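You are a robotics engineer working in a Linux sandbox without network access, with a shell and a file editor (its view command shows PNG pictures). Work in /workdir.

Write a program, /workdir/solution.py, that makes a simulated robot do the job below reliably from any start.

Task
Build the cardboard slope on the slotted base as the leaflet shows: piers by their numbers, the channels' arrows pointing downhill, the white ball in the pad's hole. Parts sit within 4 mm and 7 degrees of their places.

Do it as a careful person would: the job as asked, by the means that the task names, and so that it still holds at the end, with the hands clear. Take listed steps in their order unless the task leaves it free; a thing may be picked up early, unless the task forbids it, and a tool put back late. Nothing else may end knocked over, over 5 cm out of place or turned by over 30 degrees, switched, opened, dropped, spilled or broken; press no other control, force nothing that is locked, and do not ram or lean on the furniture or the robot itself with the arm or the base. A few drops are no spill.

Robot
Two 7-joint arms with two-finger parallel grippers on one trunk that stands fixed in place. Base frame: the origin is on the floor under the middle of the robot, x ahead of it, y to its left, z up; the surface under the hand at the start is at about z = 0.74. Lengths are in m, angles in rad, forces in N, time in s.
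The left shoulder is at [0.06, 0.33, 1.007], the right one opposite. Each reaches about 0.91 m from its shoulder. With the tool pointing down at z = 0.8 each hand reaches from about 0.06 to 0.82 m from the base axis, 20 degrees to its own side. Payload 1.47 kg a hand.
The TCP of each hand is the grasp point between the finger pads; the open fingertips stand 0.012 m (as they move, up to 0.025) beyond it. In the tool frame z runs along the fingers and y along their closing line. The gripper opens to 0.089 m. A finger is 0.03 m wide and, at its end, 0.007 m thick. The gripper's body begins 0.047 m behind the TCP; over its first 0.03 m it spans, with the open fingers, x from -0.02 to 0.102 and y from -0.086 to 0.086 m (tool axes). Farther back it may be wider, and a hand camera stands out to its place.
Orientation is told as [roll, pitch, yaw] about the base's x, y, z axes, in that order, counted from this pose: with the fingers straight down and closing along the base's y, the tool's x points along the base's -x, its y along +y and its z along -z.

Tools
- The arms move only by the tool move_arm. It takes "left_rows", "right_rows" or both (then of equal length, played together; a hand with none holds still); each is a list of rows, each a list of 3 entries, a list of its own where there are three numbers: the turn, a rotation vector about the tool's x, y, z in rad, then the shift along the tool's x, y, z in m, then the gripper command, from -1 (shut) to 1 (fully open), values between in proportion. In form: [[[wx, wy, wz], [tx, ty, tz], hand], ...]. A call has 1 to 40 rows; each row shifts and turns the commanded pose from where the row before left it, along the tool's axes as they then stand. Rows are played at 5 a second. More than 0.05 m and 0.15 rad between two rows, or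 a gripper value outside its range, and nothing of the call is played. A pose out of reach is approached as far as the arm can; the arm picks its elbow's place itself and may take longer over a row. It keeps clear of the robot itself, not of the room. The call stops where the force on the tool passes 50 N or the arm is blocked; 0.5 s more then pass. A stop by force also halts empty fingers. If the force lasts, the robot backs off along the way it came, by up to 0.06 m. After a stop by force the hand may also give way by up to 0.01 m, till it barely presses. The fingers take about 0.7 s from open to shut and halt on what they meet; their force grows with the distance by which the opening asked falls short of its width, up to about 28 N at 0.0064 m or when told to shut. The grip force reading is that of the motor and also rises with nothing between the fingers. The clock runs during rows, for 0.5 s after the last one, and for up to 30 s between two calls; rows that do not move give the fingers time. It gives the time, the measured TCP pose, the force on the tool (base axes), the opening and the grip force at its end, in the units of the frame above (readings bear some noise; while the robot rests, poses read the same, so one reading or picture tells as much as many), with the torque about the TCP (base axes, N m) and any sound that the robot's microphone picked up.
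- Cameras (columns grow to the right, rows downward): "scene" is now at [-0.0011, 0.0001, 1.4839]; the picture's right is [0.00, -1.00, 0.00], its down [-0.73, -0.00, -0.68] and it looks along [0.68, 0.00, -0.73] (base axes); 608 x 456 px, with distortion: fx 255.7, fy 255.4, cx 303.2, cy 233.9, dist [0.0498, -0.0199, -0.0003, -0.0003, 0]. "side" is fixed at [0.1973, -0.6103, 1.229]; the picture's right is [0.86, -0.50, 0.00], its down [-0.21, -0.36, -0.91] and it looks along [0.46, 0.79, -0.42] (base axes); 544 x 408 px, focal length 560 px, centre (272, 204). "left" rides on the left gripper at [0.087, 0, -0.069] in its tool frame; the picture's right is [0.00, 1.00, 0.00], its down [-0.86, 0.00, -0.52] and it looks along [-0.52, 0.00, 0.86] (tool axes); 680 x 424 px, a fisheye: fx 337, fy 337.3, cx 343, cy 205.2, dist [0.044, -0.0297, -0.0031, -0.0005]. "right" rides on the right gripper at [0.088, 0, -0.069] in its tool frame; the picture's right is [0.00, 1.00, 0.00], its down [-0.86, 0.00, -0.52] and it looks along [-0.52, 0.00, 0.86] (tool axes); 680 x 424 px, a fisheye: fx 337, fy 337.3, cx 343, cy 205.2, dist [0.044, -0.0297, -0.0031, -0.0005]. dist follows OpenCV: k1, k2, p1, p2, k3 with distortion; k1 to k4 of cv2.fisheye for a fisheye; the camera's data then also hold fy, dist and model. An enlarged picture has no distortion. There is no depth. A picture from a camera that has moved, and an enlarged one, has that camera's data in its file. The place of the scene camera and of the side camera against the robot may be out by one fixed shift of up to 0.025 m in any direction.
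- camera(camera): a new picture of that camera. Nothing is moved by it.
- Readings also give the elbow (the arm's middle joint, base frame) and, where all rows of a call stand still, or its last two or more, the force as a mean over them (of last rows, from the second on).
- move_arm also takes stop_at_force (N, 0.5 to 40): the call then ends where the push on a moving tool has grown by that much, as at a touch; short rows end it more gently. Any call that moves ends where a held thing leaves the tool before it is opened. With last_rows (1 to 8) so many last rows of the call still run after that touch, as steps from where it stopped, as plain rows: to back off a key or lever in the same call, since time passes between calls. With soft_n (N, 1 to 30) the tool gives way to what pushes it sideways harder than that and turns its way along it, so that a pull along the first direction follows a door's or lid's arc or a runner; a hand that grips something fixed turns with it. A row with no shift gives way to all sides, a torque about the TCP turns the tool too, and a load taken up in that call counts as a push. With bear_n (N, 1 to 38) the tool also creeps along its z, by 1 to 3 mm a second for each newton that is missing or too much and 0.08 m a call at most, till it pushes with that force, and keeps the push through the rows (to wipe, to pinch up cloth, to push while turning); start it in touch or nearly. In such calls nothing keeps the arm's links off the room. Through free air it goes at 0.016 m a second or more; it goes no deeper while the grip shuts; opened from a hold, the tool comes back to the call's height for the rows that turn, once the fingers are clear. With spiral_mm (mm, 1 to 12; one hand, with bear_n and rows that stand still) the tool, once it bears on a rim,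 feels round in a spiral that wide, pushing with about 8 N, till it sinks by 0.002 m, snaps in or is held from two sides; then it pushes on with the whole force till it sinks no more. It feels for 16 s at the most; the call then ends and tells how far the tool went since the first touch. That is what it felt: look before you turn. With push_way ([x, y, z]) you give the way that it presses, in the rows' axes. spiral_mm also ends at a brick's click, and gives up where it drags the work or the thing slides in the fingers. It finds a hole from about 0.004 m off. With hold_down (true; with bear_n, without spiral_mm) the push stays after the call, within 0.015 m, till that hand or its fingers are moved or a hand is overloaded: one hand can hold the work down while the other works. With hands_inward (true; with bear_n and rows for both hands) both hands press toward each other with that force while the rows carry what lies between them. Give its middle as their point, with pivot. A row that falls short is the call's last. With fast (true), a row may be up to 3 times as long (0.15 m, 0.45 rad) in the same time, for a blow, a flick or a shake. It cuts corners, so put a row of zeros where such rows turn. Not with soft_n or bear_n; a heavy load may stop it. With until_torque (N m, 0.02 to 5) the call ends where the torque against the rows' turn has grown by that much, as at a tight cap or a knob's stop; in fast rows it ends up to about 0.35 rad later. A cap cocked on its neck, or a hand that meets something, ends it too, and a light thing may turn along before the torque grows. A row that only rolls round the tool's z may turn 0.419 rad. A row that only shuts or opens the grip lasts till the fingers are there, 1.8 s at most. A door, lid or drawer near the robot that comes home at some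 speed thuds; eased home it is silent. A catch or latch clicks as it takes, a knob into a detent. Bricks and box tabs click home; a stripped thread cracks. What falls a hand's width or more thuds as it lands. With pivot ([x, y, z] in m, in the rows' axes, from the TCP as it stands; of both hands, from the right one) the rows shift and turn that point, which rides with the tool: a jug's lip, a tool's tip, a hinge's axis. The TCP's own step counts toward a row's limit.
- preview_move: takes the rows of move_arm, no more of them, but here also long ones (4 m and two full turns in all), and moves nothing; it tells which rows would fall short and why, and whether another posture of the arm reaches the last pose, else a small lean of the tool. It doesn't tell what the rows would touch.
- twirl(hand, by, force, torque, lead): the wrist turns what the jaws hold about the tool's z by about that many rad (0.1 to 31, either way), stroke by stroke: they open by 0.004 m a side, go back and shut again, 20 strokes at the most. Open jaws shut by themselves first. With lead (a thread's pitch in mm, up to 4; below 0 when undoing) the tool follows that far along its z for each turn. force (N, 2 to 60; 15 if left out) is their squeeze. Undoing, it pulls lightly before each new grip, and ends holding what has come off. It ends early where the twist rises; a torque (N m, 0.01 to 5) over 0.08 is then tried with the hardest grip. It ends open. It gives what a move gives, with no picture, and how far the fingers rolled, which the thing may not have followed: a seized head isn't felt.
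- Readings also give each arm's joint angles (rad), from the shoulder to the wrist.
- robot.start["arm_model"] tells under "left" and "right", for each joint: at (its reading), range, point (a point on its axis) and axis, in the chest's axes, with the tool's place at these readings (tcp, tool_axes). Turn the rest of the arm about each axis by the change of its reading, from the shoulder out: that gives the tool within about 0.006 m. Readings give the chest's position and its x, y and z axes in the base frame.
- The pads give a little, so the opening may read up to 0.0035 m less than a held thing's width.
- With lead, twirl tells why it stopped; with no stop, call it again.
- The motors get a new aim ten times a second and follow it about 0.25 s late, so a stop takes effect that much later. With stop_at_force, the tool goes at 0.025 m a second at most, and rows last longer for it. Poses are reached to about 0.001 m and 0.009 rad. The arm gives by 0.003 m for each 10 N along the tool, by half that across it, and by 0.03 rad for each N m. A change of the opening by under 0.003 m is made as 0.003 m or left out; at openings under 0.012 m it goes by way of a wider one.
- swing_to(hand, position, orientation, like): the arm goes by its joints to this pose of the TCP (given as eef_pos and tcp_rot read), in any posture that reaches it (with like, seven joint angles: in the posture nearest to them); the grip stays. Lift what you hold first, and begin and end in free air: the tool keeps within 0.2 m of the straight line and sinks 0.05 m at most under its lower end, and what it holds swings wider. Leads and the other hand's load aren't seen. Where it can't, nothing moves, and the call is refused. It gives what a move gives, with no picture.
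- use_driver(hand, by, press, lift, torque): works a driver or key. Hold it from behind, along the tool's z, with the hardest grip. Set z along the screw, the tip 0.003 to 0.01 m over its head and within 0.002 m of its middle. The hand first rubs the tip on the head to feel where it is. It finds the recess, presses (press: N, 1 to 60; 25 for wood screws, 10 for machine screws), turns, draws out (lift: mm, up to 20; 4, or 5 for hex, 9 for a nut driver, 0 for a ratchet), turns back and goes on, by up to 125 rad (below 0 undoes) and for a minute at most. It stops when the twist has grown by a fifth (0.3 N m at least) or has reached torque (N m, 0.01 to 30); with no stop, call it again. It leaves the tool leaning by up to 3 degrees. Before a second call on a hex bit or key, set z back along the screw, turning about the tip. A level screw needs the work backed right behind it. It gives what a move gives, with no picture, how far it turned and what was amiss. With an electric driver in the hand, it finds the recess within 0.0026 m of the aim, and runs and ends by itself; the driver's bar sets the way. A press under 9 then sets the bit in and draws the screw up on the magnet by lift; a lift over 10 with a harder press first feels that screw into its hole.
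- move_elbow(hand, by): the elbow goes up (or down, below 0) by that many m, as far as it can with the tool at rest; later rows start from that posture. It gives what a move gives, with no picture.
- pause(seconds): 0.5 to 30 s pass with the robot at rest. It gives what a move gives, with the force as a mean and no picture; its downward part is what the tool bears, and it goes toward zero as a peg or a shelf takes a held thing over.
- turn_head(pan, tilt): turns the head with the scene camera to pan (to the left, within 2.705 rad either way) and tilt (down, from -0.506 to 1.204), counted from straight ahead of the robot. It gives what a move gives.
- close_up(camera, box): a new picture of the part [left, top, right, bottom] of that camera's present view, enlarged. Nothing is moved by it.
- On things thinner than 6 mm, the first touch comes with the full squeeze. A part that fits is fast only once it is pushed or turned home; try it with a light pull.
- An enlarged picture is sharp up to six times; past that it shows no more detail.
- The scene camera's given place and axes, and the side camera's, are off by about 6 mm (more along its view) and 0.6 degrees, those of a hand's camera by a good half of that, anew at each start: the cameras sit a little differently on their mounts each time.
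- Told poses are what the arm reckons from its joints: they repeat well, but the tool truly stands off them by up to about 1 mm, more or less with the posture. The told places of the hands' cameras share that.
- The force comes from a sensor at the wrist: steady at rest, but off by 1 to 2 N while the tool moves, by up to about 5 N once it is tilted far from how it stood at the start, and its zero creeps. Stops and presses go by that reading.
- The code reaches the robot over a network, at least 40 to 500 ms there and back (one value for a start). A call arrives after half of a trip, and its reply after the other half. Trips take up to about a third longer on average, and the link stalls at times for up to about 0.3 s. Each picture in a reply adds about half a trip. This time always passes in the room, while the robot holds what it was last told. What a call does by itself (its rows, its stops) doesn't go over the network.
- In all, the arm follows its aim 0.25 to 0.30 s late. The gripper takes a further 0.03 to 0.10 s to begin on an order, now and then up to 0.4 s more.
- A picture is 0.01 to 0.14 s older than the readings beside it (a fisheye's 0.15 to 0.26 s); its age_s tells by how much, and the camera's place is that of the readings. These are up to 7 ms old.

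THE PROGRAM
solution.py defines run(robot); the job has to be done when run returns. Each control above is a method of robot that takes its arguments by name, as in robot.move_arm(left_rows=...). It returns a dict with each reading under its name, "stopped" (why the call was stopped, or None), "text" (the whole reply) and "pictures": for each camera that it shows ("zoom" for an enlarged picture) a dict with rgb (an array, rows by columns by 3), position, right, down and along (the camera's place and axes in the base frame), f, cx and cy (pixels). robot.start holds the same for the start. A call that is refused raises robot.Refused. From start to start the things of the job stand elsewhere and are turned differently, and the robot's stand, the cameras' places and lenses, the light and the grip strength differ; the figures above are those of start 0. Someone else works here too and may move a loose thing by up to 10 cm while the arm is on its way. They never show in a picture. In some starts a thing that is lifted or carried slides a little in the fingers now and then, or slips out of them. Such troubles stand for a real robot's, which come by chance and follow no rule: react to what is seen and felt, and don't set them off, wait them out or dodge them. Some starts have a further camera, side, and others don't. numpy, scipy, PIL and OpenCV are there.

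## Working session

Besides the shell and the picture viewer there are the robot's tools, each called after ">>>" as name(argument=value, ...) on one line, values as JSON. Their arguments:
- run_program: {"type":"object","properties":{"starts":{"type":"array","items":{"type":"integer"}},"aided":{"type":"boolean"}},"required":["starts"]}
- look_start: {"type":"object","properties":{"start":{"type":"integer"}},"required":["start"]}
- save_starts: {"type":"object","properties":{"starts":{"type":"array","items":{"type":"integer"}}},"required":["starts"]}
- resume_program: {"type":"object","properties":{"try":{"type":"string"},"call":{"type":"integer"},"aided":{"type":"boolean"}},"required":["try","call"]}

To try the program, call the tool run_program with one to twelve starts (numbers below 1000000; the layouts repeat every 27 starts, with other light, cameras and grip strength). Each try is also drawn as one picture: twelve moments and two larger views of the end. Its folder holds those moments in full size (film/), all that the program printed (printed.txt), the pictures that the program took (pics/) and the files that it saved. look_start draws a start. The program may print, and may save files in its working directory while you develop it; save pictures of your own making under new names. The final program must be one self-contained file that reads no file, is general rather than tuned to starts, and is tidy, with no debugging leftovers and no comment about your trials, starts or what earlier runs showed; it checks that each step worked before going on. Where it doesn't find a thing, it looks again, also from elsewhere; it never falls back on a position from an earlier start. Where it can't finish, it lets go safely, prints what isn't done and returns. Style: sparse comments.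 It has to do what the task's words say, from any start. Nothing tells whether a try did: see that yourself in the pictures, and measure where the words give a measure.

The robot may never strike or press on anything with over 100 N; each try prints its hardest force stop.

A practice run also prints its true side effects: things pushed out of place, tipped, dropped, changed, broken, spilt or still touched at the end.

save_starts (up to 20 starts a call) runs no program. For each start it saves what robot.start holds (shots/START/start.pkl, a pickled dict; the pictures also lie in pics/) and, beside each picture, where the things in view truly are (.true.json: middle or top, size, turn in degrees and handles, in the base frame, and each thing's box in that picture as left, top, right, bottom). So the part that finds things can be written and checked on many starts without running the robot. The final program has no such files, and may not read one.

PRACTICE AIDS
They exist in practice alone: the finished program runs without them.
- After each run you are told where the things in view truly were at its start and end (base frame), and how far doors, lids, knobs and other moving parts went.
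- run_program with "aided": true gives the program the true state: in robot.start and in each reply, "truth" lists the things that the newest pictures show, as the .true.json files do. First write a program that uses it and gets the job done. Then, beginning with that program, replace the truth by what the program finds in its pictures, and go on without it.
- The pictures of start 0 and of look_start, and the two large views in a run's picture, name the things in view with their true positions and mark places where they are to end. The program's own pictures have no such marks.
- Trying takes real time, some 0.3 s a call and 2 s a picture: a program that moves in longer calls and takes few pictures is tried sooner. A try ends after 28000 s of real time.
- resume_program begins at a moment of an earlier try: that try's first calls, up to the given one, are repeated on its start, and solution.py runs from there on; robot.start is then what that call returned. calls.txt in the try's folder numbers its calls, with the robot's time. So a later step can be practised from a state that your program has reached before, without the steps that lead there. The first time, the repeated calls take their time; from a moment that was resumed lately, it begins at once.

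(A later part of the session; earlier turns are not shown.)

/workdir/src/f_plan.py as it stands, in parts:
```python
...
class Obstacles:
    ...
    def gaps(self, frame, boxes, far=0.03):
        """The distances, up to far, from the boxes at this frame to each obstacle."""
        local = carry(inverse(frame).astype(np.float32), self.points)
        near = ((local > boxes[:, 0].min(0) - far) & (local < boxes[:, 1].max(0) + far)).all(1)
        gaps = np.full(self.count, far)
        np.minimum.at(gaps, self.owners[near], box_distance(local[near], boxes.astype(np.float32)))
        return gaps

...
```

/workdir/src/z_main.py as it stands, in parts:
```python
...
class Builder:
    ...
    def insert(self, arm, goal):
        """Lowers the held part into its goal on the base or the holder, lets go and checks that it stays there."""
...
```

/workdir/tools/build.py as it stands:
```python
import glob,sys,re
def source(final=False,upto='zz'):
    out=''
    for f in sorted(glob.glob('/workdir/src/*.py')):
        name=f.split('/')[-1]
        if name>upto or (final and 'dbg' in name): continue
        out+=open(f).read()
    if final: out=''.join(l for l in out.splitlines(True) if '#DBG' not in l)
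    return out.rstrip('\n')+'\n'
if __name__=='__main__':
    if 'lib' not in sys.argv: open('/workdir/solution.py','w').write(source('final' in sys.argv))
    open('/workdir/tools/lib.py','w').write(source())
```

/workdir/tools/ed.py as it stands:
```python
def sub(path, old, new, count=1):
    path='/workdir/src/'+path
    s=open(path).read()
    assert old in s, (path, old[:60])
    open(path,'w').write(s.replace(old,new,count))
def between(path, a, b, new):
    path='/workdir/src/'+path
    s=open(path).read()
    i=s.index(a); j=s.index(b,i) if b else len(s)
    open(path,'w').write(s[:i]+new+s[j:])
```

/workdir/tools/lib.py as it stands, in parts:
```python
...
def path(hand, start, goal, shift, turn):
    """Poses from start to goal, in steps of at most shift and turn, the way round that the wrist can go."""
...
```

```bash
cd /workdir; cat src/f_plan.py
```

```text
# A grip's tool is its pose in the part's axes.
Grip = collections.namedtuple("Grip", "cost tool width opening")
Plan = collections.namedtuple("Plan", "cost hand grip goal")
ALL_ROUND = range(-165, 195, 15)


def leaning(yaw, pitch, roll=0):
    """Tool axes that lean by roll across the closing line, and by pitch about it (degrees)."""
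    return attitude(yaw * DEG) @ rot((roll * DEG, 0, 0)) @ rot((0, pitch * DEG, 0))


def pinch(cost, point, angles, beyond, width, margin):
    """The grip whose fingertips end so far beyond the point; lengths in mm."""
    tool = pose(np.array(point) * MM, leaning(*angles)) @ pose(UP * (beyond * MM - fingertip(width * MM)))
    return Grip(cost, tool, width * MM, (width + 2 * margin) * MM)


def dip(pitch, roll=0, width=0):
    """How far the lowest corner of the leaning fingertips lies under their middle, in mm."""
    return 13.5 * np.sin(abs(pitch) * DEG) + (width / 2 + 9) * np.sin(abs(roll) * DEG)


def card_grips(card):
    """By the faces, best over the top; and, for a card that has fallen over, by the sides."""
    top = card.boxes[0, 1, 2] / MM
    for yaw, pitch, depth in itertools.product((90, -90), signed(0, 10, 20, 28, 35, 45), (30, 24, 18, 13)):
        yield pinch(abs(pitch) / 8 + (30 - depth) / 6, (0, 0, top - depth / 2), (yaw, pitch), depth / 2, 6, 7)
    for yaw, pitch, y, z in itertools.product((90, -90), ALL_ROUND, signed(0, 17), (top - 10, top / 2, 9)):
        yield pinch(10 + abs(pitch) / 20, (0, y, z), (yaw, pitch), 7, 6, 6)
    for yaw, pitch, z in itertools.product((0, 180), range(-170, 190, 10), (top - 10, top / 2, 12)):
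        yield pinch(16, (0, 0, z), (yaw, pitch), 8, 52, 5)
        if 35 < abs(pitch) < 145:
            over = -np.sign(leaning(yaw, pitch)[0, 2]) * (dip(abs(pitch) - 90) - 2)
            for extra, margin in ((0, 5), (2, 2.5)):
                yield pinch(18 + extra, (over, 0, z), (yaw, pitch), 0, 52, margin)


def channel_grips(channel):
    """Across both walls, also with the hand rolled away from what stands beside it; or by one wall.

    A channel that has fallen over is taken between floor and wall tops, from underneath, or by a cleat."""
    for yaw, pitch, along in itertools.product((0, 180), signed(0, 8, 16, 24), signed(0, 15, 30, 50)):
        cost = abs(pitch) / 5 + (along / 22) ** 2
        for extra, low, margin in ((0, 5, 6), (1, 5, 3), (2, 9.5, 3), (4, 9.5, 1.5)):
            yield pinch(cost + extra, (along, 0, max(low, 3 + dip(pitch))), (yaw, pitch), 0, 30, margin)
        for roll in signed(10, 18):
            yield pinch(cost + 20 + abs(roll) / 4, (along, 0, 2 + dip(pitch, roll, 33)), (yaw, pitch, roll), 0, 31.5, 4)
        for side in (-1, 1):
            yield pinch(cost + 30, (along, 13.5 * side, 11 + dip(pitch)), (yaw, pitch), 0, 3, 4)
            yield pinch(cost + 10, (along, 0, 12.5), (yaw, pitch, 90 * side), -4, 13, 4)
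        yield pinch(cost + 10, (along, 0, 16 - dip(pitch)), (yaw, pitch, 180), 0, 30, 4)
    for yaw, pitch, along in itertools.product((90, -90), ALL_ROUND, signed(65)):
        if abs(pitch) >= 90:
            yield pinch(30, (along, 0, 5.5 - dip(pitch)), (yaw, pitch), 0, 9, 4)


def pad_grips(pad):
    for yaw, (extra, margin) in itertools.product(range(0, 360, 90), ((0, 6), (1, 3))):
        for pitch in signed(0, 10, 20):
            yield pinch(abs(pitch) / 3 + extra, (0, 0, 7 + dip(pitch)), (yaw, pitch), 0, 50, margin)
        for pitch in ALL_ROUND:
            height = 8 + (dip(pitch) - 5) * (1 if abs(pitch) < 90 else -1)
            yield pinch(20 + dip(pitch) / 2 + extra, (0, 0, height), (yaw, pitch), 0, 50, margin)


def ball_grips(ball):
    """With a leaning hand, the ball sits toward the fingertips' lower corner; beside a wall, toward their side."""
    for yaw, pitch, (extra, beyond, margin) in itertools.product(range(0, 360, 10), signed(0, 12, 22, 32, 42, 52, 60),
                                                                 ((0, 5, 7), (1.5, 5, 3), (8, 3, 2.5))):
        excess = dip(pitch) + beyond * np.cos(pitch * DEG) - (BALL_RADIUS - 1.5)
        for aside in [excess / np.sin(pitch * DEG) if excess > 0 else 0] + signed(9) * (pitch == 0):
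            point = leaning(yaw, pitch)[:, 0] * aside
            cost = abs(pitch) / 8 + abs(aside) / (5 if pitch else 1) + extra
            yield pinch(cost, point, (yaw, pitch), beyond, 2 * BALL_RADIUS, margin)


def presses(part):
    """Shut fingertips on the middle of a part, as grips of no width."""
    points = carry(part.frame, part.shape.points)
    top = points[np.linalg.norm((points - part.middle)[:, :2], axis=1) < 0.016, 2].max()
    place = (*part.middle[:2], top + fingertip(0))
    return [Grip(0, inverse(part.frame) @ pose(place, attitude(yaw * DEG)), 0, 0) for yaw in range(0, 360, 30)]


@functools.lru_cache(maxsize=None)
def grips(shape):
    """The grips on a shape that leave it clear of the knuckles."""
    maker = {CHANNEL: channel_grips, PAD: pad_grips, BALL: ball_grips}.get(shape, card_grips)
    return [grip for grip in maker(shape) if shape is BALL
            or box_distance(carry(inverse(grip.tool), shape.points[::3]), gripper_boxes(grip.width + 2 * MM)).min() > -MM]


def seat(name):
    """Where a part belongs, in the base's axes."""
    if name in SLOTS:
        return pose((SLOTS[name] * MM, 0, SLOT_FLOOR * MM))
    if name == "pad":
        return pose((PAD_AT * MM, 0, DECK * MM))
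    if name == "ball":
        return pose((PAD_AT * MM, 0, (DECK + 16 + 6.9) * MM))
    high, low = (np.array([SLOTS[pier] + 3, 0, SLOT_FLOOR + HEIGHTS[pier] - NOTCH]) * MM for pier in PIERS_UNDER[name])
    slope = rot((0, np.arctan2(high[2] - low[2], low[0] - high[0]), 0))
    return pose((high + low) / 2, slope) @ pose((-2.5 * MM, 0, -6 * MM))


def like_turns(shape, holds):
    """For each hold, the turns that the part may have at its goal; a ball's leave the tool nearly upright."""
    if shape is not BALL:
        return np.repeat(shape.turns[:, None], len(holds), 1)
    backs = np.array([pose(axes=hold[:3, :3].T) for hold in holds])
    return np.array([pose(axes=leaning(yaw, pitch)) @ backs for pitch in signed(0, 10) for yaw in (0, 180)])


def posture_cost(hand, frames):
    """Grows as the arm nears the end of its reach or of its wrist's turn, and as the tool leans."""
    length, spare, upright = stretch(hand, frames), np.pi - np.abs(wrist_turn(hand, frames)), -frames[..., 2, 2]
    wrist = frames[..., :3, 3] - 0.247 * frames[..., :3, 2]
    barred = (length > LONGEST_STRETCH) | (length < 0.27) | (spare < 0.32) | (upright < 0.49) | (wrist[..., 1] > 0.45)
    cost = (np.maximum(length - 0.595, 0) / 0.012) ** 2 + 3 * np.maximum(0.7 - spare, 0) + 4 * (1 - upright)
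    return np.where(barred, np.inf, cost)


class Obstacles:
    """Things and clutter as clouds of points, to tell how near a gripper or a part comes to them."""

    def __init__(self, things, clutter):
        clouds = [carry(thing.frame, thing.shape.points) for thing in things]
        clouds.append(np.concatenate([clutter * (1, 1, 0) + UP * (TABLE + z * MM) for z in (4, 12, 20)]))
        self.owners = np.repeat(np.arange(len(clouds)), [len(cloud) for cloud in clouds])
        self.points = np.concatenate(clouds).astype(np.float32)
        self.count, self.known = len(clouds), {}

    def gaps(self, frame, boxes, far=0.03):
        """The distances, up to far, from the boxes at this frame to each obstacle."""
        local = carry(inverse(frame).astype(np.float32), self.points)
        near = ((local > boxes[:, 0].min(0) - far) & (local < boxes[:, 1].max(0) + far)).all(1)
        gaps = np.full(self.count, far)
        np.minimum.at(gaps, self.owners[near], box_distance(local[near], boxes.astype(np.float32)))
        return gaps

    def crowding(self, frame, opening):
        """The cost of having the gripper there. It may brush or enclose another thing only as a last resort."""
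        key = (*np.round(frame, 4).flat, opening)
        if lowest(frame, gripper_boxes(opening)) < TABLE + 0.6 * MM:
            return np.inf
            between = box(13, opening / 2 / MM, (-20, fingertip(opening) / MM))
            gaps = self.gaps(frame, np.r_[gripper_boxes(opening), [between]], 0.008) / MM
            costs = np.maximum(6 - gaps, 0) ** 2 / 8 + (gaps < 0.6) * (60 - 10 * gaps)
            self.known[key] = np.inf if gaps.min() < -4 else costs.sum()


def lowered(frame, shape):
    return shifted(frame, UP * (TABLE - lowest(frame, shape.boxes)))


def tipped(stages):
    """Stages on the table for a part that the hand can't turn all the way; let go there, it falls into place."""
    goals = {}
    for spot in [spot for spot in stages if spot.carrier is None][:12]:
        for axis, angle in itertools.product(np.flatnonzero(np.abs(spot.frame[2, :3]) < 0.5), signed(50, 65, 90)):
            middle = pose(spot.shape.middle)
            frame = spot.frame @ middle @ pose(axes=rot(np.eye(3)[axis] * angle * DEG)) @ inverse(middle)
            goals[spot.at(lowered(frame, spot.shape))] = stages[spot] + (angle / 20) ** 2
    return goals


def slides(part, obstacles):
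    """Where a part can be slid to; that costs the less, the more room it has there, and least for a flat card."""
    goals = {}
    for angle in range(0, 360, 30):
        frames = [shifted(part.frame, rot(UP * angle * DEG)[:, 0] * way) for way in np.linspace(0.01, 0.05, 5)]
        rooms = [obstacles.gaps(frame, part.shape.boxes).min() for frame in frames]
        if min(rooms) > -2 * MM * (not part.lies_flat):
            goals[part.at(frames[-1])] = (90 if part.lies_flat else 140) - rooms[-1] / MM
    return goals


def cost_of(plan):
    return plan.cost if plan else np.inf


def best_plan(part, goals, obstacles, failed=(), limit=np.inf, choice=None):
    """The cheapest hand and grip that take the part to one of the goals, which come with costs of their own."""
    if not goals:
        return None
    choice, spots = choice or grips(part.shape), list(goals)
    holds = np.array([grip.tool for grip in choice])
    starts, turns = part.frame @ holds, like_turns(part.shape, holds)
    ends = np.array([spot.frame @ turns @ holds for spot in spots]).reshape(-1, *turns.shape)
    costs = np.array([posture_cost(hand, starts) + posture_cost(hand, ends)
                      + 0.2 * np.abs(wrist_turn(hand, ends) - wrist_turn(hand, starts)) for hand in HANDS])
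    costs += np.array([grip.cost for grip in choice]) + np.array(list(goals.values()))[:, None, None]
    for hand, tool in failed:
        costs[HANDS.index(hand)] += 10 * (np.abs(starts - tool).max((1, 2)) < 0.12)
    best, at_start = Plan(limit, None, None, None), {}
    for h, s, t, g in zip(*np.unravel_index(costs.argsort(None), costs.shape)):
        cost, grip = costs[h, s, t, g], choice[g]
        if cost >= best.cost:
            break
        if g not in at_start:
            at_start[g] = obstacles.crowding(starts[g], grip.opening)
        if cost + at_start[g] < best.cost:
            cost += at_start[g] + obstacles.crowding(ends[s, t, g], grip.width + LET_GO)
            if cost < best.cost:
                best = Plan(cost, HANDS[h], grip, spots[s].at(spots[s].own @ turns[t, g], spots[s].carrier))
    return best if best.hand else None
```

```bash
cd /workdir; cat src/z_main.py
```

```text
CRUISE = TABLE + 0.128
OUTLOOKS = (("right", 0.55, -0.2), ("left", 0.55, 0.2), ("right", 0.6, -0.38), ("right", 0.44, -0.1), ("left", 0.44, 0.15),
            ("right", 0.44, -0.42))


def outlook(arm, x, y):
    """A pose from which the hand's camera has a wide view of the table."""
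    return pose((x, y, 1.08), attitude(azimuth(arm.hand, (x, y)) + arm.side * 20 * DEG, (0, -5 * DEG)))


class Builder:
    def __init__(self, robot):
        self.rig = Rig(robot)
        self.left, self.right = self.rig.arms
        self.scene = Scene()
        self.bases = {}

    def arm(self, hand):
        return self.left if hand == "left" else self.right

    def partner(self, arm):
        return self.left if arm is self.right else self.right

    # Getting about

    def raised(self, arm, frame):
        low = min(lowest(frame @ own, boxes) for own, boxes in arm.load())
        return within_reach(arm.hand, shifted(frame, UP * max(CRUISE - low, 0)))

    def travel(self, arm, goal):
        """Goes up, over and down to the goal, by a way that is clear of what stands on the table."""
        obstacles, load = self.scene.obstacles(arm.part), arm.load()

        def clearance(frames):
            return min(obstacles.gaps(frame @ own, boxes, 0.02).min() for frame in frames for own, boxes in load)

        up, over = self.raised(arm, arm.aim), self.raised(arm, goal)
        needed = min(0.015, clearance([up, over]) - 2 * MM)
        for pulls in sorted(itertools.product((0, 0.05, 0.12), repeat=2), key=sum):
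            way = [up] + [shifted(frame, (-pull, 0, 0)) for frame, pull in zip((up, over), pulls)] + [over, goal]
            if clearance(path(arm.hand, way[1], way[2], 0.02, 0.15)) >= needed:
                break
        arm.go(*(frame for before, frame in zip([arm.aim] + way, way) if not np.allclose(before, frame, atol=1e-4)))

    def unwind(self, arm):
        """Takes an empty hand high up and sets its arm straight, if it is wound up."""
        if arm.wound:
            log("NOTE unwind", arm.hand, arm.reading("joint angles"))  #DBG
            place = np.clip(arm.aim[:3, 3], (0.5, -0.6, 1.05), (0.56, 0.34, 1.1))
            arm.go(self.raised(arm, arm.aim))
            with contextlib.suppress(Setback):
                self.travel(arm, within_reach(arm.hand, pose(place, attitude(yaw_and_lean(arm.aim[:3, :3])[0]))))
                arm.swing(arm.aim, arm.reading("joint angles")[6])
            if arm.wound:
                log("NOTE unwind twice", arm.hand, arm.reading("joint angles"))  #DBG
                arm.swing(outlook(arm, *place[:2]), -2.8)

    def park(self, arm, *places):
        """Puts an idle hand on its own side of these places, with its camera turned to them."""
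        wanted = max(arm.side * place[1] for place in places) + 0.38
        y = np.clip(wanted, 0.1, 0.34 if arm is self.left else 0.56)
        x = np.clip(0.55 - (wanted - y), 0.44, 0.55)
        goal = pose((x, arm.side * y, 1.05), attitude(-arm.side * 90 * DEG, (-arm.side * 15 * DEG, 0)))
        self.open_up(arm)
        self.unwind(arm)
        if np.abs(difference(arm.aim, goal)).max() > 0.04:
            self.travel(arm, goal)

    def open_up(self, arm):
        """Takes an empty hand up and opens it, so that its camera has a free view."""
        if arm.opening < WIDEST:
            arm.go(self.raised(arm, arm.aim))
            arm.opening = WIDEST

    # Finding things

    def survey(self):
        scene = self.scene
        if resume(self): return  #DBG
        for arm in (self.right, self.left):
            arm.step(UP * max(1.1 - arm.aim[2, 3], 0))
        for arm in (self.right, self.left):
            arm.swing(outlook(arm, 0.55, 0.2 * arm.side), -2.8)
        views = {arm: arm.look() for arm in self.rig.arms}
        if not self.spot(self.left, scene["base"], views[self.left]):
            self.find(scene["base"])
        self.calibrate(self.right, views[self.right])
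        self.travel(self.right, outlook(self.right, 0.55, -0.2))
        views[self.right] = self.right.look()
        spread = [scene[name] for name in ("leaflet 1", "leaflet 2", "pad", "lower channel", "upper channel", "ball")]
        for thing in spread:
            self.spot(self.right, thing, views[self.right])
        self.calibrate(self.left, views[self.left])
        self.spot(self.left, scene["holder"], views[self.left])
        self.read_holder()
        for thing in spread:
            if not thing.known:
                self.find(thing)
        scene.clutter = clutter_map(views.values(), scene.others())

    def calibrate(self, arm, first):
        """Learns how the camera sits on its mount, from the base as it looks at several turns of the wrist."""
        base = self.scene["base"]
        self.park(self.partner(arm), base.middle)
        for height in (0.95, 0.98, 0.93):
            views, arm.lens.frame = [first], np.eye(4)
            for yaw, aside in ((90, 0), (180, 0.08), (270, 0.16)):
                spot = (*base.middle[:2] + (0, aside * arm.side), height)
                self.travel(arm, within_reach(arm.hand, pose(spot, attitude(arm.side * yaw * DEG))))
                views.append(arm.look())
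            fit_mount(views, base)
            if base.fit > 0.85:
                break
        if base.fit < 0.6:
            raise Stuck("the base can't be measured")
        self.bases[arm] = base.frame
        log("calibrated", arm.hand, round(base.fit, 2), fmt(base.frame), "lens", fmd(difference(np.eye(4), arm.lens.frame)))  #DBG

    def read_holder(self):
        """Tells the cards in the holder apart, from above both of its ends."""
        scene, arm, holder = self.scene, self.left, self.scene["holder"]
        for _ in range(5):
            if not holder.known:
                self.find(holder)
                self.park(self.right, holder.middle)
            views = []
            for along in (-0.06, 0.06):
                x, y, z = carry(holder.frame, (along, 0, 0.2))
                self.travel(arm, within_reach(arm.hand, pose((x - 0.1, min(y, 0.36), z), attitude(np.pi, (0, -25 * DEG)))))
                views.append(arm.look(holder.middle + UP * 0.04, 0.13))
            holder.frame = flat(*holder.frame[:2, 3], yaw_of(holder.frame))
            fit(views, [holder], {holder: ON_TABLE, views[1]: POSE_PLAY}, scene.others(), (12, 8, 5) + FINE)
            for card in sort_cards(views, holder):
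                scene[card.name].put(card)
            free = {holder: play((3, 3, 0), (0, 0, 2)), views[1]: POSE_PLAY}
            fit(views, [holder] + scene.riders(holder), free, scene.others(), FINE)
            log("holder", round(holder.fit, 2), fmt(holder.frame), versus(holder), [c.name[-1] + " %.2f" % c.fit for c in scene.riders(holder)])  #DBG
            holder.known = holder.fit > 0.7
            if holder.known:
                return
        raise Stuck("the cards in the holder can't be told apart")

    def spot(self, arm, thing, view):
        """Looks for a thing in a wide picture; a part is confirmed by a close look."""
        for found in self.scene.seek(thing, view):
            log("seek", thing.name, round(found.fit, 2), fmt(found.frame))  #DBG
            if thing.name in ORDER:
                close = self.confirm(arm, found)
                if not found.known or thing.shape is BALL and (found.fit < 0.7 or not looks_white(close, found, self.scene.others())):
                    continue
                self.scene.rest(found)
            if thing.shape is HOLDER:
                found.own = max(found.own @ HOLDER.turns, key=lambda frame: frame[:3, 0] @ thing.frame[:3, 0])
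            thing.put(found)
            return True
        return False

    def find(self, thing):
        """Searches for a thing from one outlook after another, starting near where it was last."""
        scene, last, visited, best = self.scene, thing.middle, [], thing.at(thing.frame)
        scene.misses = np.r_[scene.misses, [last]]
        log("FIND", thing.name, np.round(last * 1000))  #DBG
        for hand, x, y in sorted(OUTLOOKS, key=lambda place: np.linalg.norm(last[:2] - (0.12, 0) - place[1:])):
            arm = self.arm(hand)
            self.open_up(arm)
            self.park(self.partner(arm), (x, y))
            self.unwind(arm)
            self.travel(arm, outlook(arm, x, y))
            view = arm.look()
            keep_state("outlook", [view], scene.others(), thing)  #DBG
            if self.spot(arm, thing, view):
                return
            for point in [last] + stray_spots(view, scene.others(), last)[:2] if thing.shape.tone == RED else []:
                if best.fit < 0.7 and len(visited) < 5 and all(np.linalg.norm((point - seen)[:2]) > 0.06 for seen in visited):
                    visited.append(point)
                    found = self.look_round(thing, point)
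                    if found.fit > 0.15 and (found.fit < 0.7 or np.linalg.norm((found.middle - point)[:2]) > 0.07):
                        found = self.look_round(thing, found.middle)
                    best = max(best, found, key=lambda candidate: candidate.fit)
            if best.fit > 0.55:
                break
        if best.fit < 0.35:
            raise Stuck(f"the {thing.name} can't be found")
        scene.rest(best)
        thing.put(best)

    def look_round(self, part, point):
        """Searches from three sides for a cardboard part that may lie anyhow near the point."""
        scene, views = self.scene, []
        base, holder = scene["base"], scene["holder"]
        point = np.r_[point[:2], TABLE + 0.02]
        arm = self.left if point[1] > 0.03 else self.right
        self.park(self.partner(arm), point)
        self.unwind(arm)
        for yaw in (azimuth(arm.hand, point) + arm.side * 35 * DEG, 90 * DEG * arm.side, 270 * DEG * arm.side):
            place = np.clip(point + 0.06 * attitude(yaw)[:, 0], (0.44, -0.6, 0.97), (0.66, 0.35, 0.97))
            self.travel(arm, within_reach(arm.hand, pose(place, attitude(yaw))))
            views.append(arm.look(point, 0.15))
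        base.frame = self.bases.get(arm, base.frame)
        free = {holder: play((8, 8, 0), (0, 0, 5)), **dict.fromkeys(views, POSE_PLAY)}
        fit(views, [base, holder] + scene.riders(base) + scene.riders(holder), free, scene.others())
        keep_state("fallen", views, scene.others(), part, point)  #DBG
        guesses = [spot.frame for spot in [scene.seat(part)] + scene.slots(part)]
        found = search_fallen(views, part, scene.others(), point, guesses)
        for twin in scene.twins(part) if found.fit < 0.55 else []:
            on_top = search_fallen(views, part, scene.others(twin), point, guesses)
            if on_top.fit > 0.55 and on_top.middle[2] > twin.middle[2] + 6 * MM:
                found = on_top
        log("  fallen", part.name, round(found.fit, 2), fmt(found.frame), versus(found, True))  #DBG
        return found

    def confirm(self, arm, part, spans=COARSE):
        """Takes a close look at a part that lies loose or in the holder; it is then known better, or not at all."""
        scene, holder = self.scene, self.scene["holder"]
        before = part.frame  #DBG
        if part.carrier is holder:
            view = arm.look(part.middle, 0.1)
            free = {holder: play((5, 5, 0), (0, 0, 3)), part: play((0.2, 0.4, 0), (0.2, 0.5, 0.3))}
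            fit([view], [holder] + scene.riders(holder), free, scene.others(), spans)
            holder.known = holder.fit > 0.5
            log("  holder fit", round(holder.fit, 2), versus(holder))  #DBG
        else:
            view = arm.look(part.middle, 0.03 + np.linalg.norm(part.shape.high - part.shape.middle))
            refit([view], part, play((5, 5, 0), 0) if part.shape is BALL else LOOSE, scene.others(), spans)
            part.known = part.fit > (0.5 if part.shape is BALL else 0.7 if part.level and part.name not in CARDS else 0.4)
        keep_state("confirm", [view], scene.others(), part)  #DBG
        log("  confirm", part.name, round(part.fit, 2), fmd(difference(before, part.frame)), versus(part))  #DBG
        return view

    def inspect(self, arm, part, goal, span):
        """Fits the base or the holder, and the part that is at or over its goal there, to fresh pictures."""
        scene, carrier = self.scene, goal.carrier
        free = {carrier: play((3, 3, 0), (0, 0, 1))}
        if carrier.shape is BASE:
            carrier.frame, free[carrier] = self.bases[arm], play((1.2, 1.2, 0.5), (0, 0, 0.1))
        before = part.own, carrier.frame  #DBG
        views = [arm.look(goal.middle, 0.1 if part.shape is CHANNEL else 0.08)]
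        if part.name in CARDS:
            views.append(self.partner(arm).look(goal.middle, 0.09))
            free[views[1]] = play(2, 0.2)
        keep_state("inspect", views, scene.others(), part)  #DBG
        built = [carrier] + [thing for thing in scene.riders(carrier) if thing is not part]
        fit(views, built, free, scene.others(), (4,) + FINE)
        free[part] = play(3, 0 if part.shape is BALL else 3)
        free.update({scene[name]: play((0.2, 0.3, 0), (0, 0.7, 0)) for name in PIERS_UNDER.get(part.name, ())})
        hold = part.own
        fit(views, built + [part], free, scene.others(), (span,) + FINE)
        if part is arm.part and part.fit < 0.85:
            if part.fit < 0.7: log("NOTE poor fit in hand", part.name, round(part.fit, 2))  #DBG
            fit_slid(views, part, hold, scene.others())
        log("  inspect", part.name, "base %.2f" % carrier.fit, fmd(difference(before[1], carrier.frame)), "part %.2f" % part.fit, fmd(difference(before[0], part.own)), "dev", fmd(part.offset(goal)), versus(part))  #DBG

    # Handling parts

    def aim_at(self, arm, part, spans):
        self.confirm(arm, part, spans)
        if part not in self.scene.others():
            raise Setback(f"the {part.name} isn't where it was")

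    def approach(self, arm, part, grip):
        """Brings the fingers to the part, after a look from high up and one from just over it."""
        arm.go(self.raised(arm, arm.aim))
        arm.opening = grip.opening
        self.travel(arm, self.raised(arm, part.frame @ grip.tool))
        self.aim_at(arm, part, COARSE)
        away = way_out(part.frame @ grip.tool)
        top = carry(part.frame, part.shape.corners)[..., 2].max()
        hover = away * (top + 0.008 - lowest(part.frame @ grip.tool, gripper_boxes(grip.opening)))
        arm.go(shifted(part.frame @ grip.tool, hover), shift=0.005, stop_at_force=6)
        self.aim_at(arm, part, FINE)
        arm.settle(shifted(part.frame @ grip.tool, hover), (0, 0, fingertip(grip.opening)))
        feel = 6 * MM * (part.lies_flat or not grip.width)
        stopped = arm.step(away * ((part.frame @ grip.tool)[2, 3] - arm.frame[2, 3] - feel), shift=0.003 if grip.width else 0.0015, stop_at_force=5)
        if feel:
            arm.step(UP * MM)
        log("  at grip", fmd(difference(grip.tool, inverse(part.frame) @ arm.frame)), stopped or "")  #DBG

    def pick(self, arm, part, grip):
        self.approach(arm, part, grip)
        miss = difference(grip.tool, inverse(part.frame) @ arm.frame)
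        if np.linalg.norm(miss[:3]) < (11 if part.lies_flat else 5) * MM:
            arm.grip(grip.width - 5 * MM)
        if not arm.grips_something or abs(arm.width - grip.width) > 2.8 * MM:
            part.known = False
            arm.grip(grip.opening)
            arm.back_off()
            raise Setback(f"the fingers missed the {part.name}")
        arm.part = part
        part.put(part.at(inverse(nudged(grip.tool, miss * (1, 0, 1, 0, 1, 0))), arm))
        arm.step(UP * 0.018, shift=0.004)

    def slide(self, arm, part, press, spot):
        """Presses on a part that is hemmed in, and draws it into the open."""
        self.approach(arm, part, press)
        way = spot.middle - part.middle
        part.put(spot, known=False)
        arm.step(way, shift=0.004, bear_n=4)

    def insert(self, arm, goal):
        """Lowers the held part into its goal on the base or the holder, lets go and checks that it stays there."""
        part = arm.part
        entry = {CHANNEL: NOTCH, PAD: 5, BALL: 3}.get(part.shape, DECK - SLOT_FLOOR) * MM
        sunk = 1.5 * MM if part.shape is PAD else 3.2 * MM

        def over(height):
            return shifted(goal.frame @ inverse(part.own), UP * (entry + height))

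        def proud():
            return part.middle[2] - goal.middle[2] + 0.05 * abs(part.offset(goal)[4]) * (part.shape is CHANNEL)

        maybe_drop(self, arm, over(0.016))  #DBG
        self.travel(arm, over(0.016))
        for _ in range(3):
            self.inspect(arm, part, goal, 7)
            arm.move(over(0.004), shift=0.004, stop_at_force=5)
            self.inspect(arm, part, goal, 3)
            arm.settle(over(0.003), part.own[:3, 3])
            log("  ready", fmd(part.offset(goal)))  #DBG
            arm.step(-UP * (entry + 0.006), shift=0.001, stop_at_force=4)
            log("  down", fmd(part.offset(goal)))  #DBG
            if proud() < sunk:
                break
            if part.shape is not BALL:
                arm.step(UP * 0.0015)
                arm.move(arm.aim, bear_n=7, spiral_mm=3, push_way=(-arm.aim[2, :3]).tolist())
                log("  SPIRAL", fmd(part.offset(goal)))  #DBG
            self.inspect(arm, part, goal, 5)
            if proud() < sunk:
                break
            arm.step(UP * (entry + 0.012 - proud()), shift=0.004)
        else:
            raise Setback(f"the {part.name} won't go in")
        arm.release(goal)
        self.inspect(arm, part, goal, 4)
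        if part.fit < 0.35 or not part.is_at(goal):
            part.known = False
            raise Setback(f"the {part.name} didn't stay in its place")
        part.put(goal)

    def set_down(self, arm, spot, known):
        """Takes the held part over a spot, lowers it till it touches and lets go."""
        try:
            self.travel(arm, shifted(spot.frame @ inverse(arm.part.own), UP * 0.025))
        finally:
            if arm.part:
                with contextlib.suppress(Setback):
                    arm.step(UP * (TABLE - 0.01 - lowest(arm.part.frame, arm.part.shape.boxes)), shift=0.003, stop_at_force=4)
            if arm.part:
                arm.release(spot, known)

    def transfer(self, plan, failed):
        arm, part = self.arm(plan.hand), self.scene[plan.goal.name]
        origin = part.at(part.own, part.carrier)
        log("==", part.name, plan.hand, "cost %.1f" % plan.cost, "grip", fmt(plan.grip.tool), "open %.0f" % (plan.grip.opening * 1000), "to", getattr(plan.goal.carrier, "name", "table"), fmt(plan.goal.frame))  #DBG
        try:
            self.park(self.partner(arm), part.middle, plan.goal.middle)
            self.unwind(arm)
            if not plan.grip.width:
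                self.slide(arm, part, plan.grip, plan.goal)
                return
            self.pick(arm, part, plan.grip)
            if plan.goal.carrier:
                self.insert(arm, plan.goal)
            else:
                self.set_down(arm, plan.goal, known=plan.goal.level)
        except Exception:
            failed[part].append((plan.hand, origin.frame @ plan.grip.tool))
            if arm.part:
                self.set_down(arm, origin, known=False)
            raise

    def withdraw(self):
        for arm in self.rig.arms:
            with contextlib.suppress(Setback):
                self.park(arm, self.scene["base"].middle)

    def review(self, strict):
        """Looks at what is built from both ends. A part that is out of place, or leans, counts as loose again."""
        scene, base = self.scene, self.scene["base"]
        self.withdraw()
        views = [arm.look(carry(base.frame, (x, 0, 0.05)), 0.13) for arm in self.rig.arms for x in (-0.1, 0.1)]
        free, parts = dict.fromkeys(views, play(3, 0.3)), scene.riders(base)
        fit(views, [base] + parts, free, scene.others())
        keep_state("review", views, scene.others())  #DBG
        sightings = [part.at(part.own, base) for part in parts]
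        for seen in sightings:
            free[seen] = play((3, 3, 1), 0) if seen.shape is BALL else play(3, 3)
        fit(views, [base] + sightings, free, scene.others())
        for part, seen in zip(parts, sightings):
            tops = [carry(thing.frame, UP * part.shape.high[2]) for thing in (seen, part)]
            leans = strict and part.name in PIERS and scene.topmost(part) is part and np.linalg.norm(tops[0] - tops[1]) > 4 * MM
            astray = not seen.is_at(part, 3 if strict and part.shape is CHANNEL else 4, 6)
            log("NOTE review" if leans or seen.fit < 0.4 or astray else "  review", part.name, "%.2f" % seen.fit, fmd(seen.offset(part)), "top %.1f" % (np.linalg.norm(tops[0] - tops[1]) / MM), versus(seen))  #DBG
            if leans or astray or seen.fit < 0.4:
                part.put(part.at(seen.frame), known=seen.fit > 0.7)

    def build(self):
        scene, failed, turns, reviewed = self.scene, collections.defaultdict(list), collections.Counter(), False
        self.survey()
        while scene.missing() or not reviewed:
            part = (scene.missing() or [None])[0]
            lost = [other for other in scene.missing() if other not in scene.others()]
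            turns[part] += 1
            try:
                if turns[part] > 20:
                    raise Stuck("a step keeps going wrong")
                if part is scene["lower channel"] and turns[part] == 1 and not lost:
                    scene.name_channels()
                if lost:
                    self.find(lost[0].carrier if lost[0].known else lost[0])
                elif not reviewed and (part is None or part.shape is CHANNEL):
                    self.review(strict=turns[part] < 6)
                    reviewed = True
                else:
                    plan = scene.next_plan(failed)
                    if plan is None:
                        raise Stuck(f"there is no way to grip the {part.name}")
                    self.transfer(plan, failed)
                    reviewed = reviewed and part.name == "lower channel"
            except Setback as setback:
                log("SETBACK", getattr(part, "name", ""), setback)  #DBG
                print("Trying again:", setback)
                reviewed = False
            except Stuck as reason:  #DBG
                log("STUCK", part.name, reason)  #DBG
                GIVEN_UP.append(part.name)  #DBG


def run(robot):
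    builder = Builder(robot)
    try:
        builder.build()
    except Exception as reason:
        log("STUCK", reason, __import__("traceback").format_exc())  #DBG
        builder.withdraw()
        print("Not in place:", ", ".join(part.name for part in builder.scene.missing()), "-", reason)
    else:
        print("The slope is built.")
```

```bash
cd /workdir; cat src/g_scene.py src/e_arm.py
```

```text
PIERS = ("pier 1", "pier 2", "pier 3", "pier 4")
ORDER = (*PIERS, "pad", "backstop", "lower channel", "upper channel", "ball")
SHAPES = {"base": BASE, "holder": HOLDER, "leaflet 1": LEAFLET, "leaflet 2": LEAFLET, "pad": PAD,
          "lower channel": CHANNEL, "upper channel": CHANNEL, "ball": BALL, **CARDS}
# By shape: the yaws and the area to search, and the fit that a wide picture has to give.
SEARCHES = {BASE: ((-130, -49, 1.5), np.array([(0.42, -0.25), (0.78, 0.3)]), 0.6),
            LEAFLET: ((-110, -69, 1.5), np.array([(0.65, -0.8), (1.0, 0.3)]), 0.55),
            HOLDER: ((-180, 0, 3), BENCH, 0.45), PAD: ((0, 90, 6), BENCH, 0.33), CHANNEL: ((0, 180, 3), BENCH, 0.3)}


class Scene:
    """What is known of the table: the things by name, the clutter that is none of them, and where things were missed."""

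    def __init__(self):
        self.things = {name: Thing(name, shape, flat(*BENCH.mean(0))) for name, shape in SHAPES.items()}
        self.clutter = self.misses = np.zeros((0, 3))

    def __getitem__(self, name):
        return self.things[name]

    def others(self, *things):
        return [thing for thing in self.things.values()
                if thing not in things and thing.known and getattr(thing.carrier, "known", True)]

    def riders(self, carrier):
        return [thing for thing in self.things.values() if thing.known and thing.carrier is carrier]

    def twins(self, thing):
        return [other for other in self.others(thing) if other.shape is thing.shape]

    def obstacles(self, *things):
        return Obstacles(self.others(*things), self.clutter)

    def seat(self, part):
        return part.at(seat(part.name), self["base"])

    def slots(self, part):
        return [part.at(slot, self["holder"]) for slot in HOLDER_SLOTS if part.name in CARDS and self["holder"].known]

    def missing(self):
        """The parts that are yet to be built in, in the leaflet's order."""
        if GIVEN_UP: return [self[name] for name in ORDER if self[name] not in self.riders(self["base"]) and name not in GIVEN_UP]  #DBG
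        return [self[name] for name in ORDER if self[name] not in self.riders(self["base"])]

    def seek(self, thing, view):
        """Poses for the thing, upright and apart from its twin: the best first, those where it was missed later."""
        others, found = self.others(thing), []
        if thing.shape is BALL:
            found = [ball for ball in search_ball(view, others) if ball.fit > 0.43]
        elif thing.shape in SEARCHES:
            yaws, area, needed = SEARCHES[thing.shape]
            found = [spot for spot in search(view, thing, yaws, area, others) if spot.fit > needed]
        for twin in self.twins(thing):
            found = [spot for spot in found if twin.distance(spot.middle) > 0.005
                     and (twin.shape is not LEAFLET or np.linalg.norm(twin.middle - spot.middle) > 0.3)]
        return sorted(found, key=lambda spot: 0.15 * np.sum(np.linalg.norm(self.misses - spot.middle, axis=1) < 0.013) - spot.fit)

    def rest(self, part):
        """Takes a part that was found nearly in a slot, in its seat or flat on the table to be just there."""
        for spot in [self.seat(part)] + self.slots(part):
            if part.is_at(spot, 5 if part.shape is BALL else 3):
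                part.put(spot)
                return
        axes, middle = part.frame[:3, :3], part.middle
        upright = np.abs(axes[2]).argmax()
        tilt = np.cross(axes[:, upright] * np.sign(axes[2, upright]), UP)
        height = TABLE + (part.shape.high - part.shape.middle)[upright]
        if part.shape is not BALL and np.linalg.norm(tilt) < 4 * DEG and middle[2] < height + 3 * MM:
            part.frame = pose((*middle[:2], height), rot(tilt) @ axes) @ pose(-part.shape.middle)

    def clearings(self, part, obstacles):
        """Poses for the part on the table beside the base, those with the most room first."""
        lying = pose(axes=rot((0, 90 * DEG * (part.name in CARDS), 0))) @ pose(-part.shape.middle)
        places = carry(self["base"].frame, list(itertools.product((-0.2, -0.1, 0, 0.1, 0.2), (-0.11, 0.11), (0,))))
        frames = [lowered(flat(x, y, yaw * DEG) @ lying, part.shape) for x, y, _ in places for yaw in range(0, 360, 45)]
        rooms = [obstacles.gaps(frame, part.shape.boxes, 0.05).min() - 0.02 * abs(frame[1, 3]) for frame in frames]
        return [part.at(frames[k]) for k in np.argsort(rooms)[::-1][:32] if rooms[k] > 0.008]

    def topmost(self, part):
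        """The part itself, or else one that lies over it and has to go first."""
        lifted = np.concatenate([carry(shifted(part.frame, UP * rise), part.shape.points) for rise in (0.01, 0.02)])
        for other in self.others(part):
            if other.name in ORDER and other.middle[2] > part.middle[2] and other.distance(lifted).min() < -MM:
                return part if part.shape is BALL else self.topmost(other)
        return part

    def plan(self, part, failed, aside=False):
        """The next transfer of a part: to its seat, or to a spot from which it is easier to take there."""
        obstacles, seated = self.obstacles(part), {self.seat(part): 0}
        plan = None if aside else best_plan(part, seated, obstacles, failed)
        if cost_of(plan) < 36:
            return plan
        free = [slot for slot in self.slots(part) if obstacles.gaps(shifted(slot.frame, UP * 0.02), part.shape.boxes).min() > 0.004]
        onward = {spot: best_plan(spot, seated, obstacles, limit=36) for spot in free + self.clearings(part, obstacles)}
        stages = {spot: 15 + second.cost for spot, second in onward.items() if second}
        plan = best_plan(part, stages, obstacles, failed, cost_of(plan)) or plan
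        if cost_of(plan) > 60 and part.shape is not BALL:
            plan = best_plan(part, tipped(stages), obstacles, failed, cost_of(plan)) or plan
            plan = best_plan(part, slides(part, obstacles), obstacles, failed, cost_of(plan), presses(part)) or plan
        return plan

    def next_plan(self, failed):
        """The next transfer in the leaflet's present step. A pier that is hard to take waits for the other piers."""
        plans = []
        for wanted in [part for part in self.missing() if part.name in PIERS] or self.missing()[:1]:
            part = self.topmost(wanted)
            plans.append(self.plan(part, failed[part], aside=part is not wanted))
            if cost_of(plans[-1]) < 100:
                break
        return min(plans, key=cost_of)

    def name_channels(self):
        """Swaps the two loose channels if each is then handier for its place."""
        pair = self["lower channel"], self["upper channel"]

        def cost(channel, part):
            obstacles = self.obstacles(channel, *pair[:part is pair[1]], part)
            return min(cost_of(best_plan(channel, {self.seat(part): 0}, obstacles)), 100)

        if sum(map(cost, pair[::-1], pair)) < sum(map(cost, pair, pair)):
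            pair[0].own, pair[1].own = pair[1].own, pair[0].own


class Setback(Exception):
    """A step didn't work out, so the part is tried again."""


class Stuck(Exception):
    """The job can't be finished."""


def attitude(yaw, lean=(0, 0)):
    """Tool axes: fingers down, turned by yaw, then leant by a level rotation vector."""
    return rot((*lean, 0)) @ rot(UP * yaw) @ POINTING_DOWN


def yaw_and_lean(axes):
    lean = unit(np.cross(-UP, axes[:, 2])) * np.arccos(np.clip(-axes[2, 2], -1, 1))
    return yaw_of(rot(-lean) @ axes @ POINTING_DOWN), lean[:2]


SHOULDERS = {"left": np.array([0.06, 0.33, 1.007]), "right": np.array([0.06, -0.33, 1.007])}
WIDEST, LET_GO = 0.089, 0.01
LONGEST_STRETCH = 0.628


def azimuth(hand, point):
    return np.arctan2(point[1] - SHOULDERS[hand][1], point[0] - SHOULDERS[hand][0])


def arm_line(hand, frames):
    """The way from the shoulder to the tool's axis at the wrist, along the tool's x, y and z."""
    x, y, z = np.einsum("...ji,...j->i...", frames[..., :3, :3], frames[..., :3, 3] - SHOULDERS[hand])
    return x, y, z - 0.247


def stretch(hand, frames):
    """How far the wrist joint is from the shoulder."""
    x, y, z = arm_line(hand, frames)
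    return np.hypot(np.hypot(x, y) - 0.076, z)


def wrist_turn(hand, frames):
    """How far the wrist is turned from the middle of its range, with the elbow up; it rises with the tool's yaw."""
    x, y, _ = arm_line(hand, frames)
    return np.arctan2(y, x)


def path(hand, start, goal, shift, turn):
    """Poses from start to goal, in steps of at most shift and turn, the way round that the wrist can go."""
    (yaw, lean), (goal_yaw, goal_lean) = yaw_and_lean(start[:3, :3]), yaw_and_lean(goal[:3, :3])
    swing = (goal_yaw - yaw + np.pi) % (2 * np.pi) - np.pi
    side = 1 if hand == "left" else -1
    turns = [(side * wrist_turn(hand, frame) + np.pi + 0.3) % (2 * np.pi) for frame in (start, goal)]
    swing += 2 * np.pi * np.round((side * (turns[1] - turns[0]) - swing) / (2 * np.pi))
    way = goal[:3, 3] - start[:3, 3]
    count = int(np.ceil(max(np.linalg.norm(way) / shift, (abs(swing) + np.linalg.norm(goal_lean - lean)) / turn, 1)))
    return [pose(start[:3, 3] + t * way, attitude(yaw + t * swing, lean + t * (goal_lean - lean)))
            for t in np.arange(1, count + 1) / count]


def within_reach(hand, frame):
    """The pose, drawn toward the shoulder if the arm would be at full stretch."""
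    excess = max(stretch(hand, frame) - LONGEST_STRETCH - 0.006, 0)
    return shifted(frame, 1.05 * excess * unit((SHOULDERS[hand] + 0.247 * frame[:3, 2] - frame[:3, 3]) * (1, 1, 0)))


def way_out(frame):
    """The steepest way up that keeps both fingers beside what is between them, per metre of rise."""
    way = UP - frame[:3, 1] * frame[2, 1]
    return way / way[2]


def nearest_on(frames, point):
    """The pose along a line of poses that is nearest to the point, and the row that it lies in."""
    poses = [nudged(a, t * difference(a, b)) for a, b in zip(frames, frames[1:]) for t in np.linspace(0, 1, 11)]
    index = np.argmin([np.linalg.norm(frame[:3, 3] - point) for frame in poses])
    return poses[index], index // 11


class Arm:
    """One arm with its gripper and camera. The frame is where its tool is, the aim where it was told to be."""

    def __init__(self, rig, hand):
        self.rig, self.hand = rig, hand
        self.side = 1 if hand == "left" else -1
        self.aim, self.opening, self.part = self.frame, WIDEST, None
        self.lens = Lens()
        self.sight = View(rig.readings["pictures"][hand], self.lens)
        self.mount = inverse(self.frame) @ self.sight.told

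    def reading(self, name):
        return np.array(self.rig.readings[f"{self.hand}_{name}"])

    @property
    def frame(self):
        axes = Rotation.from_euler("xyz", self.reading("tcp_rot")).as_matrix() @ POINTING_DOWN
        return pose(self.reading("eef_pos"), axes)

    @property
    def width(self):
        return float(self.reading("grip_width"))

    @property
    def grips_something(self):
        return self.width > self.opening + 1.2 * MM and self.reading("grasp_force") > 3

    @property
    def wound(self):
        """Whether the elbow has wandered, or the wrist is at the end of its turn."""
        joints = np.abs(self.reading("joint angles"))
        return joints[2] > 0.55 or joints[6] > 3.0

    def load(self):
        """The gripper and what it holds, each as a pose in the tool's axes with its boxes."""
        held = [(self.part.own, self.part.shape.boxes)] if self.part else []
        return [(np.eye(4), gripper_boxes(max(self.width, self.opening)))] + held

    def rows(self, frames):
        grip = float(np.clip(2 * self.opening / WIDEST - 1, -1, 1))
        steps = [difference(a, b) for a, b in zip(frames, frames[1:])]
        return [[step[3:].tolist(), step[:3].tolist(), grip] for step in steps]

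    def move(self, *goals, shift=0.03, turn=0.13, **options):
        """Goes through the goals; returns why it was stopped on the way, or None."""
        route = [self.aim]
        for goal in goals:
            route += path(self.hand, route[-1], goal, shift, turn)
        for first in range(0, len(route) - 1, 40):
            frames = [self.aim] + route[first + 1:first + 41]
            stopped = self.rig.call("move_arm", **{self.hand + "_rows": self.rows(frames)}, **options)["stopped"]
            reached, row = nearest_on(frames, self.frame[:3, 3])
            self.aim = reached if stopped else frames[-1]
            miss = np.abs(difference(self.aim, self.frame))
            if np.any(miss > play(2.5, 1.5)) or "bear_n" in options or "measured one" in (stopped or ""):
                self.aim = self.frame
            if self.part and not self.grips_something:
                part, self.part = self.part, None
                part.put(part.at(frames[max(row - 4, 0)] @ part.own), known=False)
                raise Setback(f"the {part.name} slipped from the fingers")
            if stopped:
                return stopped
            if np.any(miss > play(15, 5)) and "bear_n" not in options:
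                raise Setback(f"the {self.hand} arm fell short")
        return None

    def go(self, *goals, **options):
        stopped = self.move(*goals, **options)
        if stopped:
            raise Setback(f"the {self.hand} arm was stopped: {stopped}")

    def step(self, by, **options):
        return self.move(shifted(self.aim, by), **options)

    def settle(self, goal, point):
        """Corrects the aim, in free air, till that point of the tool is where the goal has it."""
        if np.abs(difference(self.frame, goal)[3:]).max() > 0.6 * DEG:
            self.move(goal @ inverse(self.frame) @ self.aim, shift=0.01)
        for _ in range(3):
            miss = (carry(goal, point) - carry(self.frame, point)) / MM
            if np.all(np.abs(miss) < (0.65, 0.65, 1.5)):
                break
            self.step(np.round(miss - 0.1 * np.sign(miss)) * MM, shift=0.01)

    def grip(self, opening):
        self.opening = max(opening, 0)
        self.move(self.aim)

    def release(self, spot, known=True):
        self.part.put(spot, known)
        self.part = None
        self.grip(self.width + LET_GO)
        self.back_off()

    def back_off(self):
        self.step(way_out(self.aim) * 0.035, shift=0.007)

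    def swing(self, frame, last_joint):
        """Goes by its joints to the pose, with the elbow up; if that is refused, it goes there in a line."""
        like = [float(angle) for angle in (-self.side * azimuth(self.hand, frame[:3, 3]), 0.2, 0, 1.7, 0, 1.3, last_joint)]
        angles = Rotation.from_matrix(frame[:3, :3] @ POINTING_DOWN).as_euler("xyz")
        try:
            self.rig.call("swing_to", hand=self.hand, position=frame[:3, 3].tolist(), orientation=angles.tolist(), like=like)
            self.aim = self.frame
        except Setback:
            log("NOTE swing refused")  #DBG
            self.go(frame)

    def look(self, point=None, radius=None):
        """The camera's whole picture, or an enlarged one of so much about a point."""
        if radius is None:
            reply = self.rig.robot.camera(camera=self.hand)
        else:
            self.sight.told = self.frame @ self.mount
            half = np.clip(self.sight.focal[0] * np.arctan2(radius, np.linalg.norm(point - self.sight.eye)), 55, 200)
            middle = np.clip(self.sight.project(point), half, self.sight.size - half)
            frame = [int(edge) for edge in np.r_[middle - half, middle + half]]
            reply = self.rig.robot.close_up(camera=self.hand, box=frame)
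        picture = reply["pictures"][self.hand if radius is None else "zoom"]
        view = View(picture, self.lens, [(arm.frame, gripper_boxes(arm.width)) for arm in self.rig.arms])
        keep_view(self.hand, picture, view, reply)  #DBG
        return view


class Rig:
    def __init__(self, robot):
        self.robot, self.readings = robot, robot.start
        self.readings = prepare(robot) or self.readings  #DBG
        self.arms = [Arm(self, hand) for hand in HANDS]

    def call(self, control, **arguments):
        try:
            self.readings = getattr(self.robot, control)(**arguments)
        except self.robot.Refused as refusal:
            raise Setback(f"{control} was refused: {refusal}") from refusal
        log_call(self, control, arguments)  #DBG
        return self.readings
```

```bash
cd /workdir; python - <<'E'
import sys; sys.path.insert(0,'tools')
from ed import *
sub('f_plan.py','np.inf if gaps.min() < -4 else','np.inf if gaps.min() < -9 else')
E
grep -n "gaps.min() <" src/f_plan.py; python tools/build.py; cat src/d_dbg.py | head -60
```

```text
150:            self.known[key] = np.inf if gaps.min() < -9 else costs.sum()
import pickle, time
np.set_printoptions(precision=2, suppress=True, linewidth=220)
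_LOG = []
_COUNT = [0, 0]
_TRUTH = [None]
_TILTS = {}


def log(*a):
    if not _LOG:
        _LOG.append(open("log.txt", "w"))
    print(*a, file=_LOG[0], flush=True)


def fmt(frame):
    return "%s %s" % (np.round(frame[:3, 3] * 1000, 1), np.round(Rotation.from_matrix(frame[:3, :3]).as_euler("xyz") / DEG, 1))


def fmd(d):
    return "%s %s" % (np.round(d[:3] * 1000, 1), np.round(d[3:] / DEG, 1))


def keep_view(hand, picture, view, reply):
    _COUNT[0] += 1
    _COUNT[1] += 1
    view.number = _COUNT[0]
    _TRUTH[0] = reply.get("truth")
    for t in _TRUTH[0] or []:
        if t["name"] in ("card pier", "card backstop") and t.get("tilt", 0) < 8:
            key = round(t["size"][2] * 1000)
            if abs(_TILTS.get(key, 0) - t.get("tilt", 0)) >= 2:
                log("NOTE tilt", key, t["tilt"], "%.0f %.0f %.0f" % tuple(np.array(t["centre"]) * 1000))
                _TILTS[key] = t["tilt"]
    ok, png = cv2.imencode(".png", np.ascontiguousarray(picture["rgb"]))
    pickle.dump((hand, {**picture, "rgb": png}, view.lens.frame, view.lens.gains, view.screens), open("v%03d.pkl" % view.number, "wb"))
    log("    #%d view" % _COUNT[1], view.number, hand)


def keep_state(tag, views, things, part=None, point=None):
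    things = list(things) + [part] * (part is not None and part not in things)
    pickle.dump((tag, [v.number for v in views], [(t.name, t.frame, getattr(t.carrier, "name", getattr(t.carrier, "hand", None))) for t in things]), open("s%03d.pkl" % views[0].number, "wb"))
    if tag in ("fallen", "outlook"):
        pickle.dump((part.name, point, _TRUTH[0], [v.frame for v in views]), open("%s%03d.pkl" % (tag[0], views[0].number), "wb"))


def versus(thing, full=False):
    word = {"pi": "pier", "ba": "backstop", "lo": "channel", "up": "channel", "pa": "pad", "ho": "holder"}[thing.name[:2]] if thing.name not in ("ball", "base") else {"ball": "white ball", "base": "base"}[thing.name]
    rows = [t for t in _TRUTH[0] or [] if word in t["name"] and "centre" in t and ("holder" in t["name"]) == (word == "holder")]
    if thing.name in CARDS:
        rows = [t for t in rows if abs(max(t["size"]) * 1000 - max(HEIGHTS[thing.name], 52)) < 0.5]
    if not rows:
        return ""
    t = min(rows, key=lambda t: np.linalg.norm(thing.middle - t["centre"]))
    return "vs truth %s" % np.round((thing.middle - t["centre"]) * 1000, 1) + (" %s" % {k: v for k, v in t.items() if k in ("centre", "yaw", "tilt", "foot_top_z")} if full else "")


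DROPS = []
ALL_DROPS = ["pier 1", "pier 2", "pier 3", "pier 4", "pad", "backstop", "lower channel", "upper channel", "ball"]
GIVEN_UP = []
SEED = 2
```

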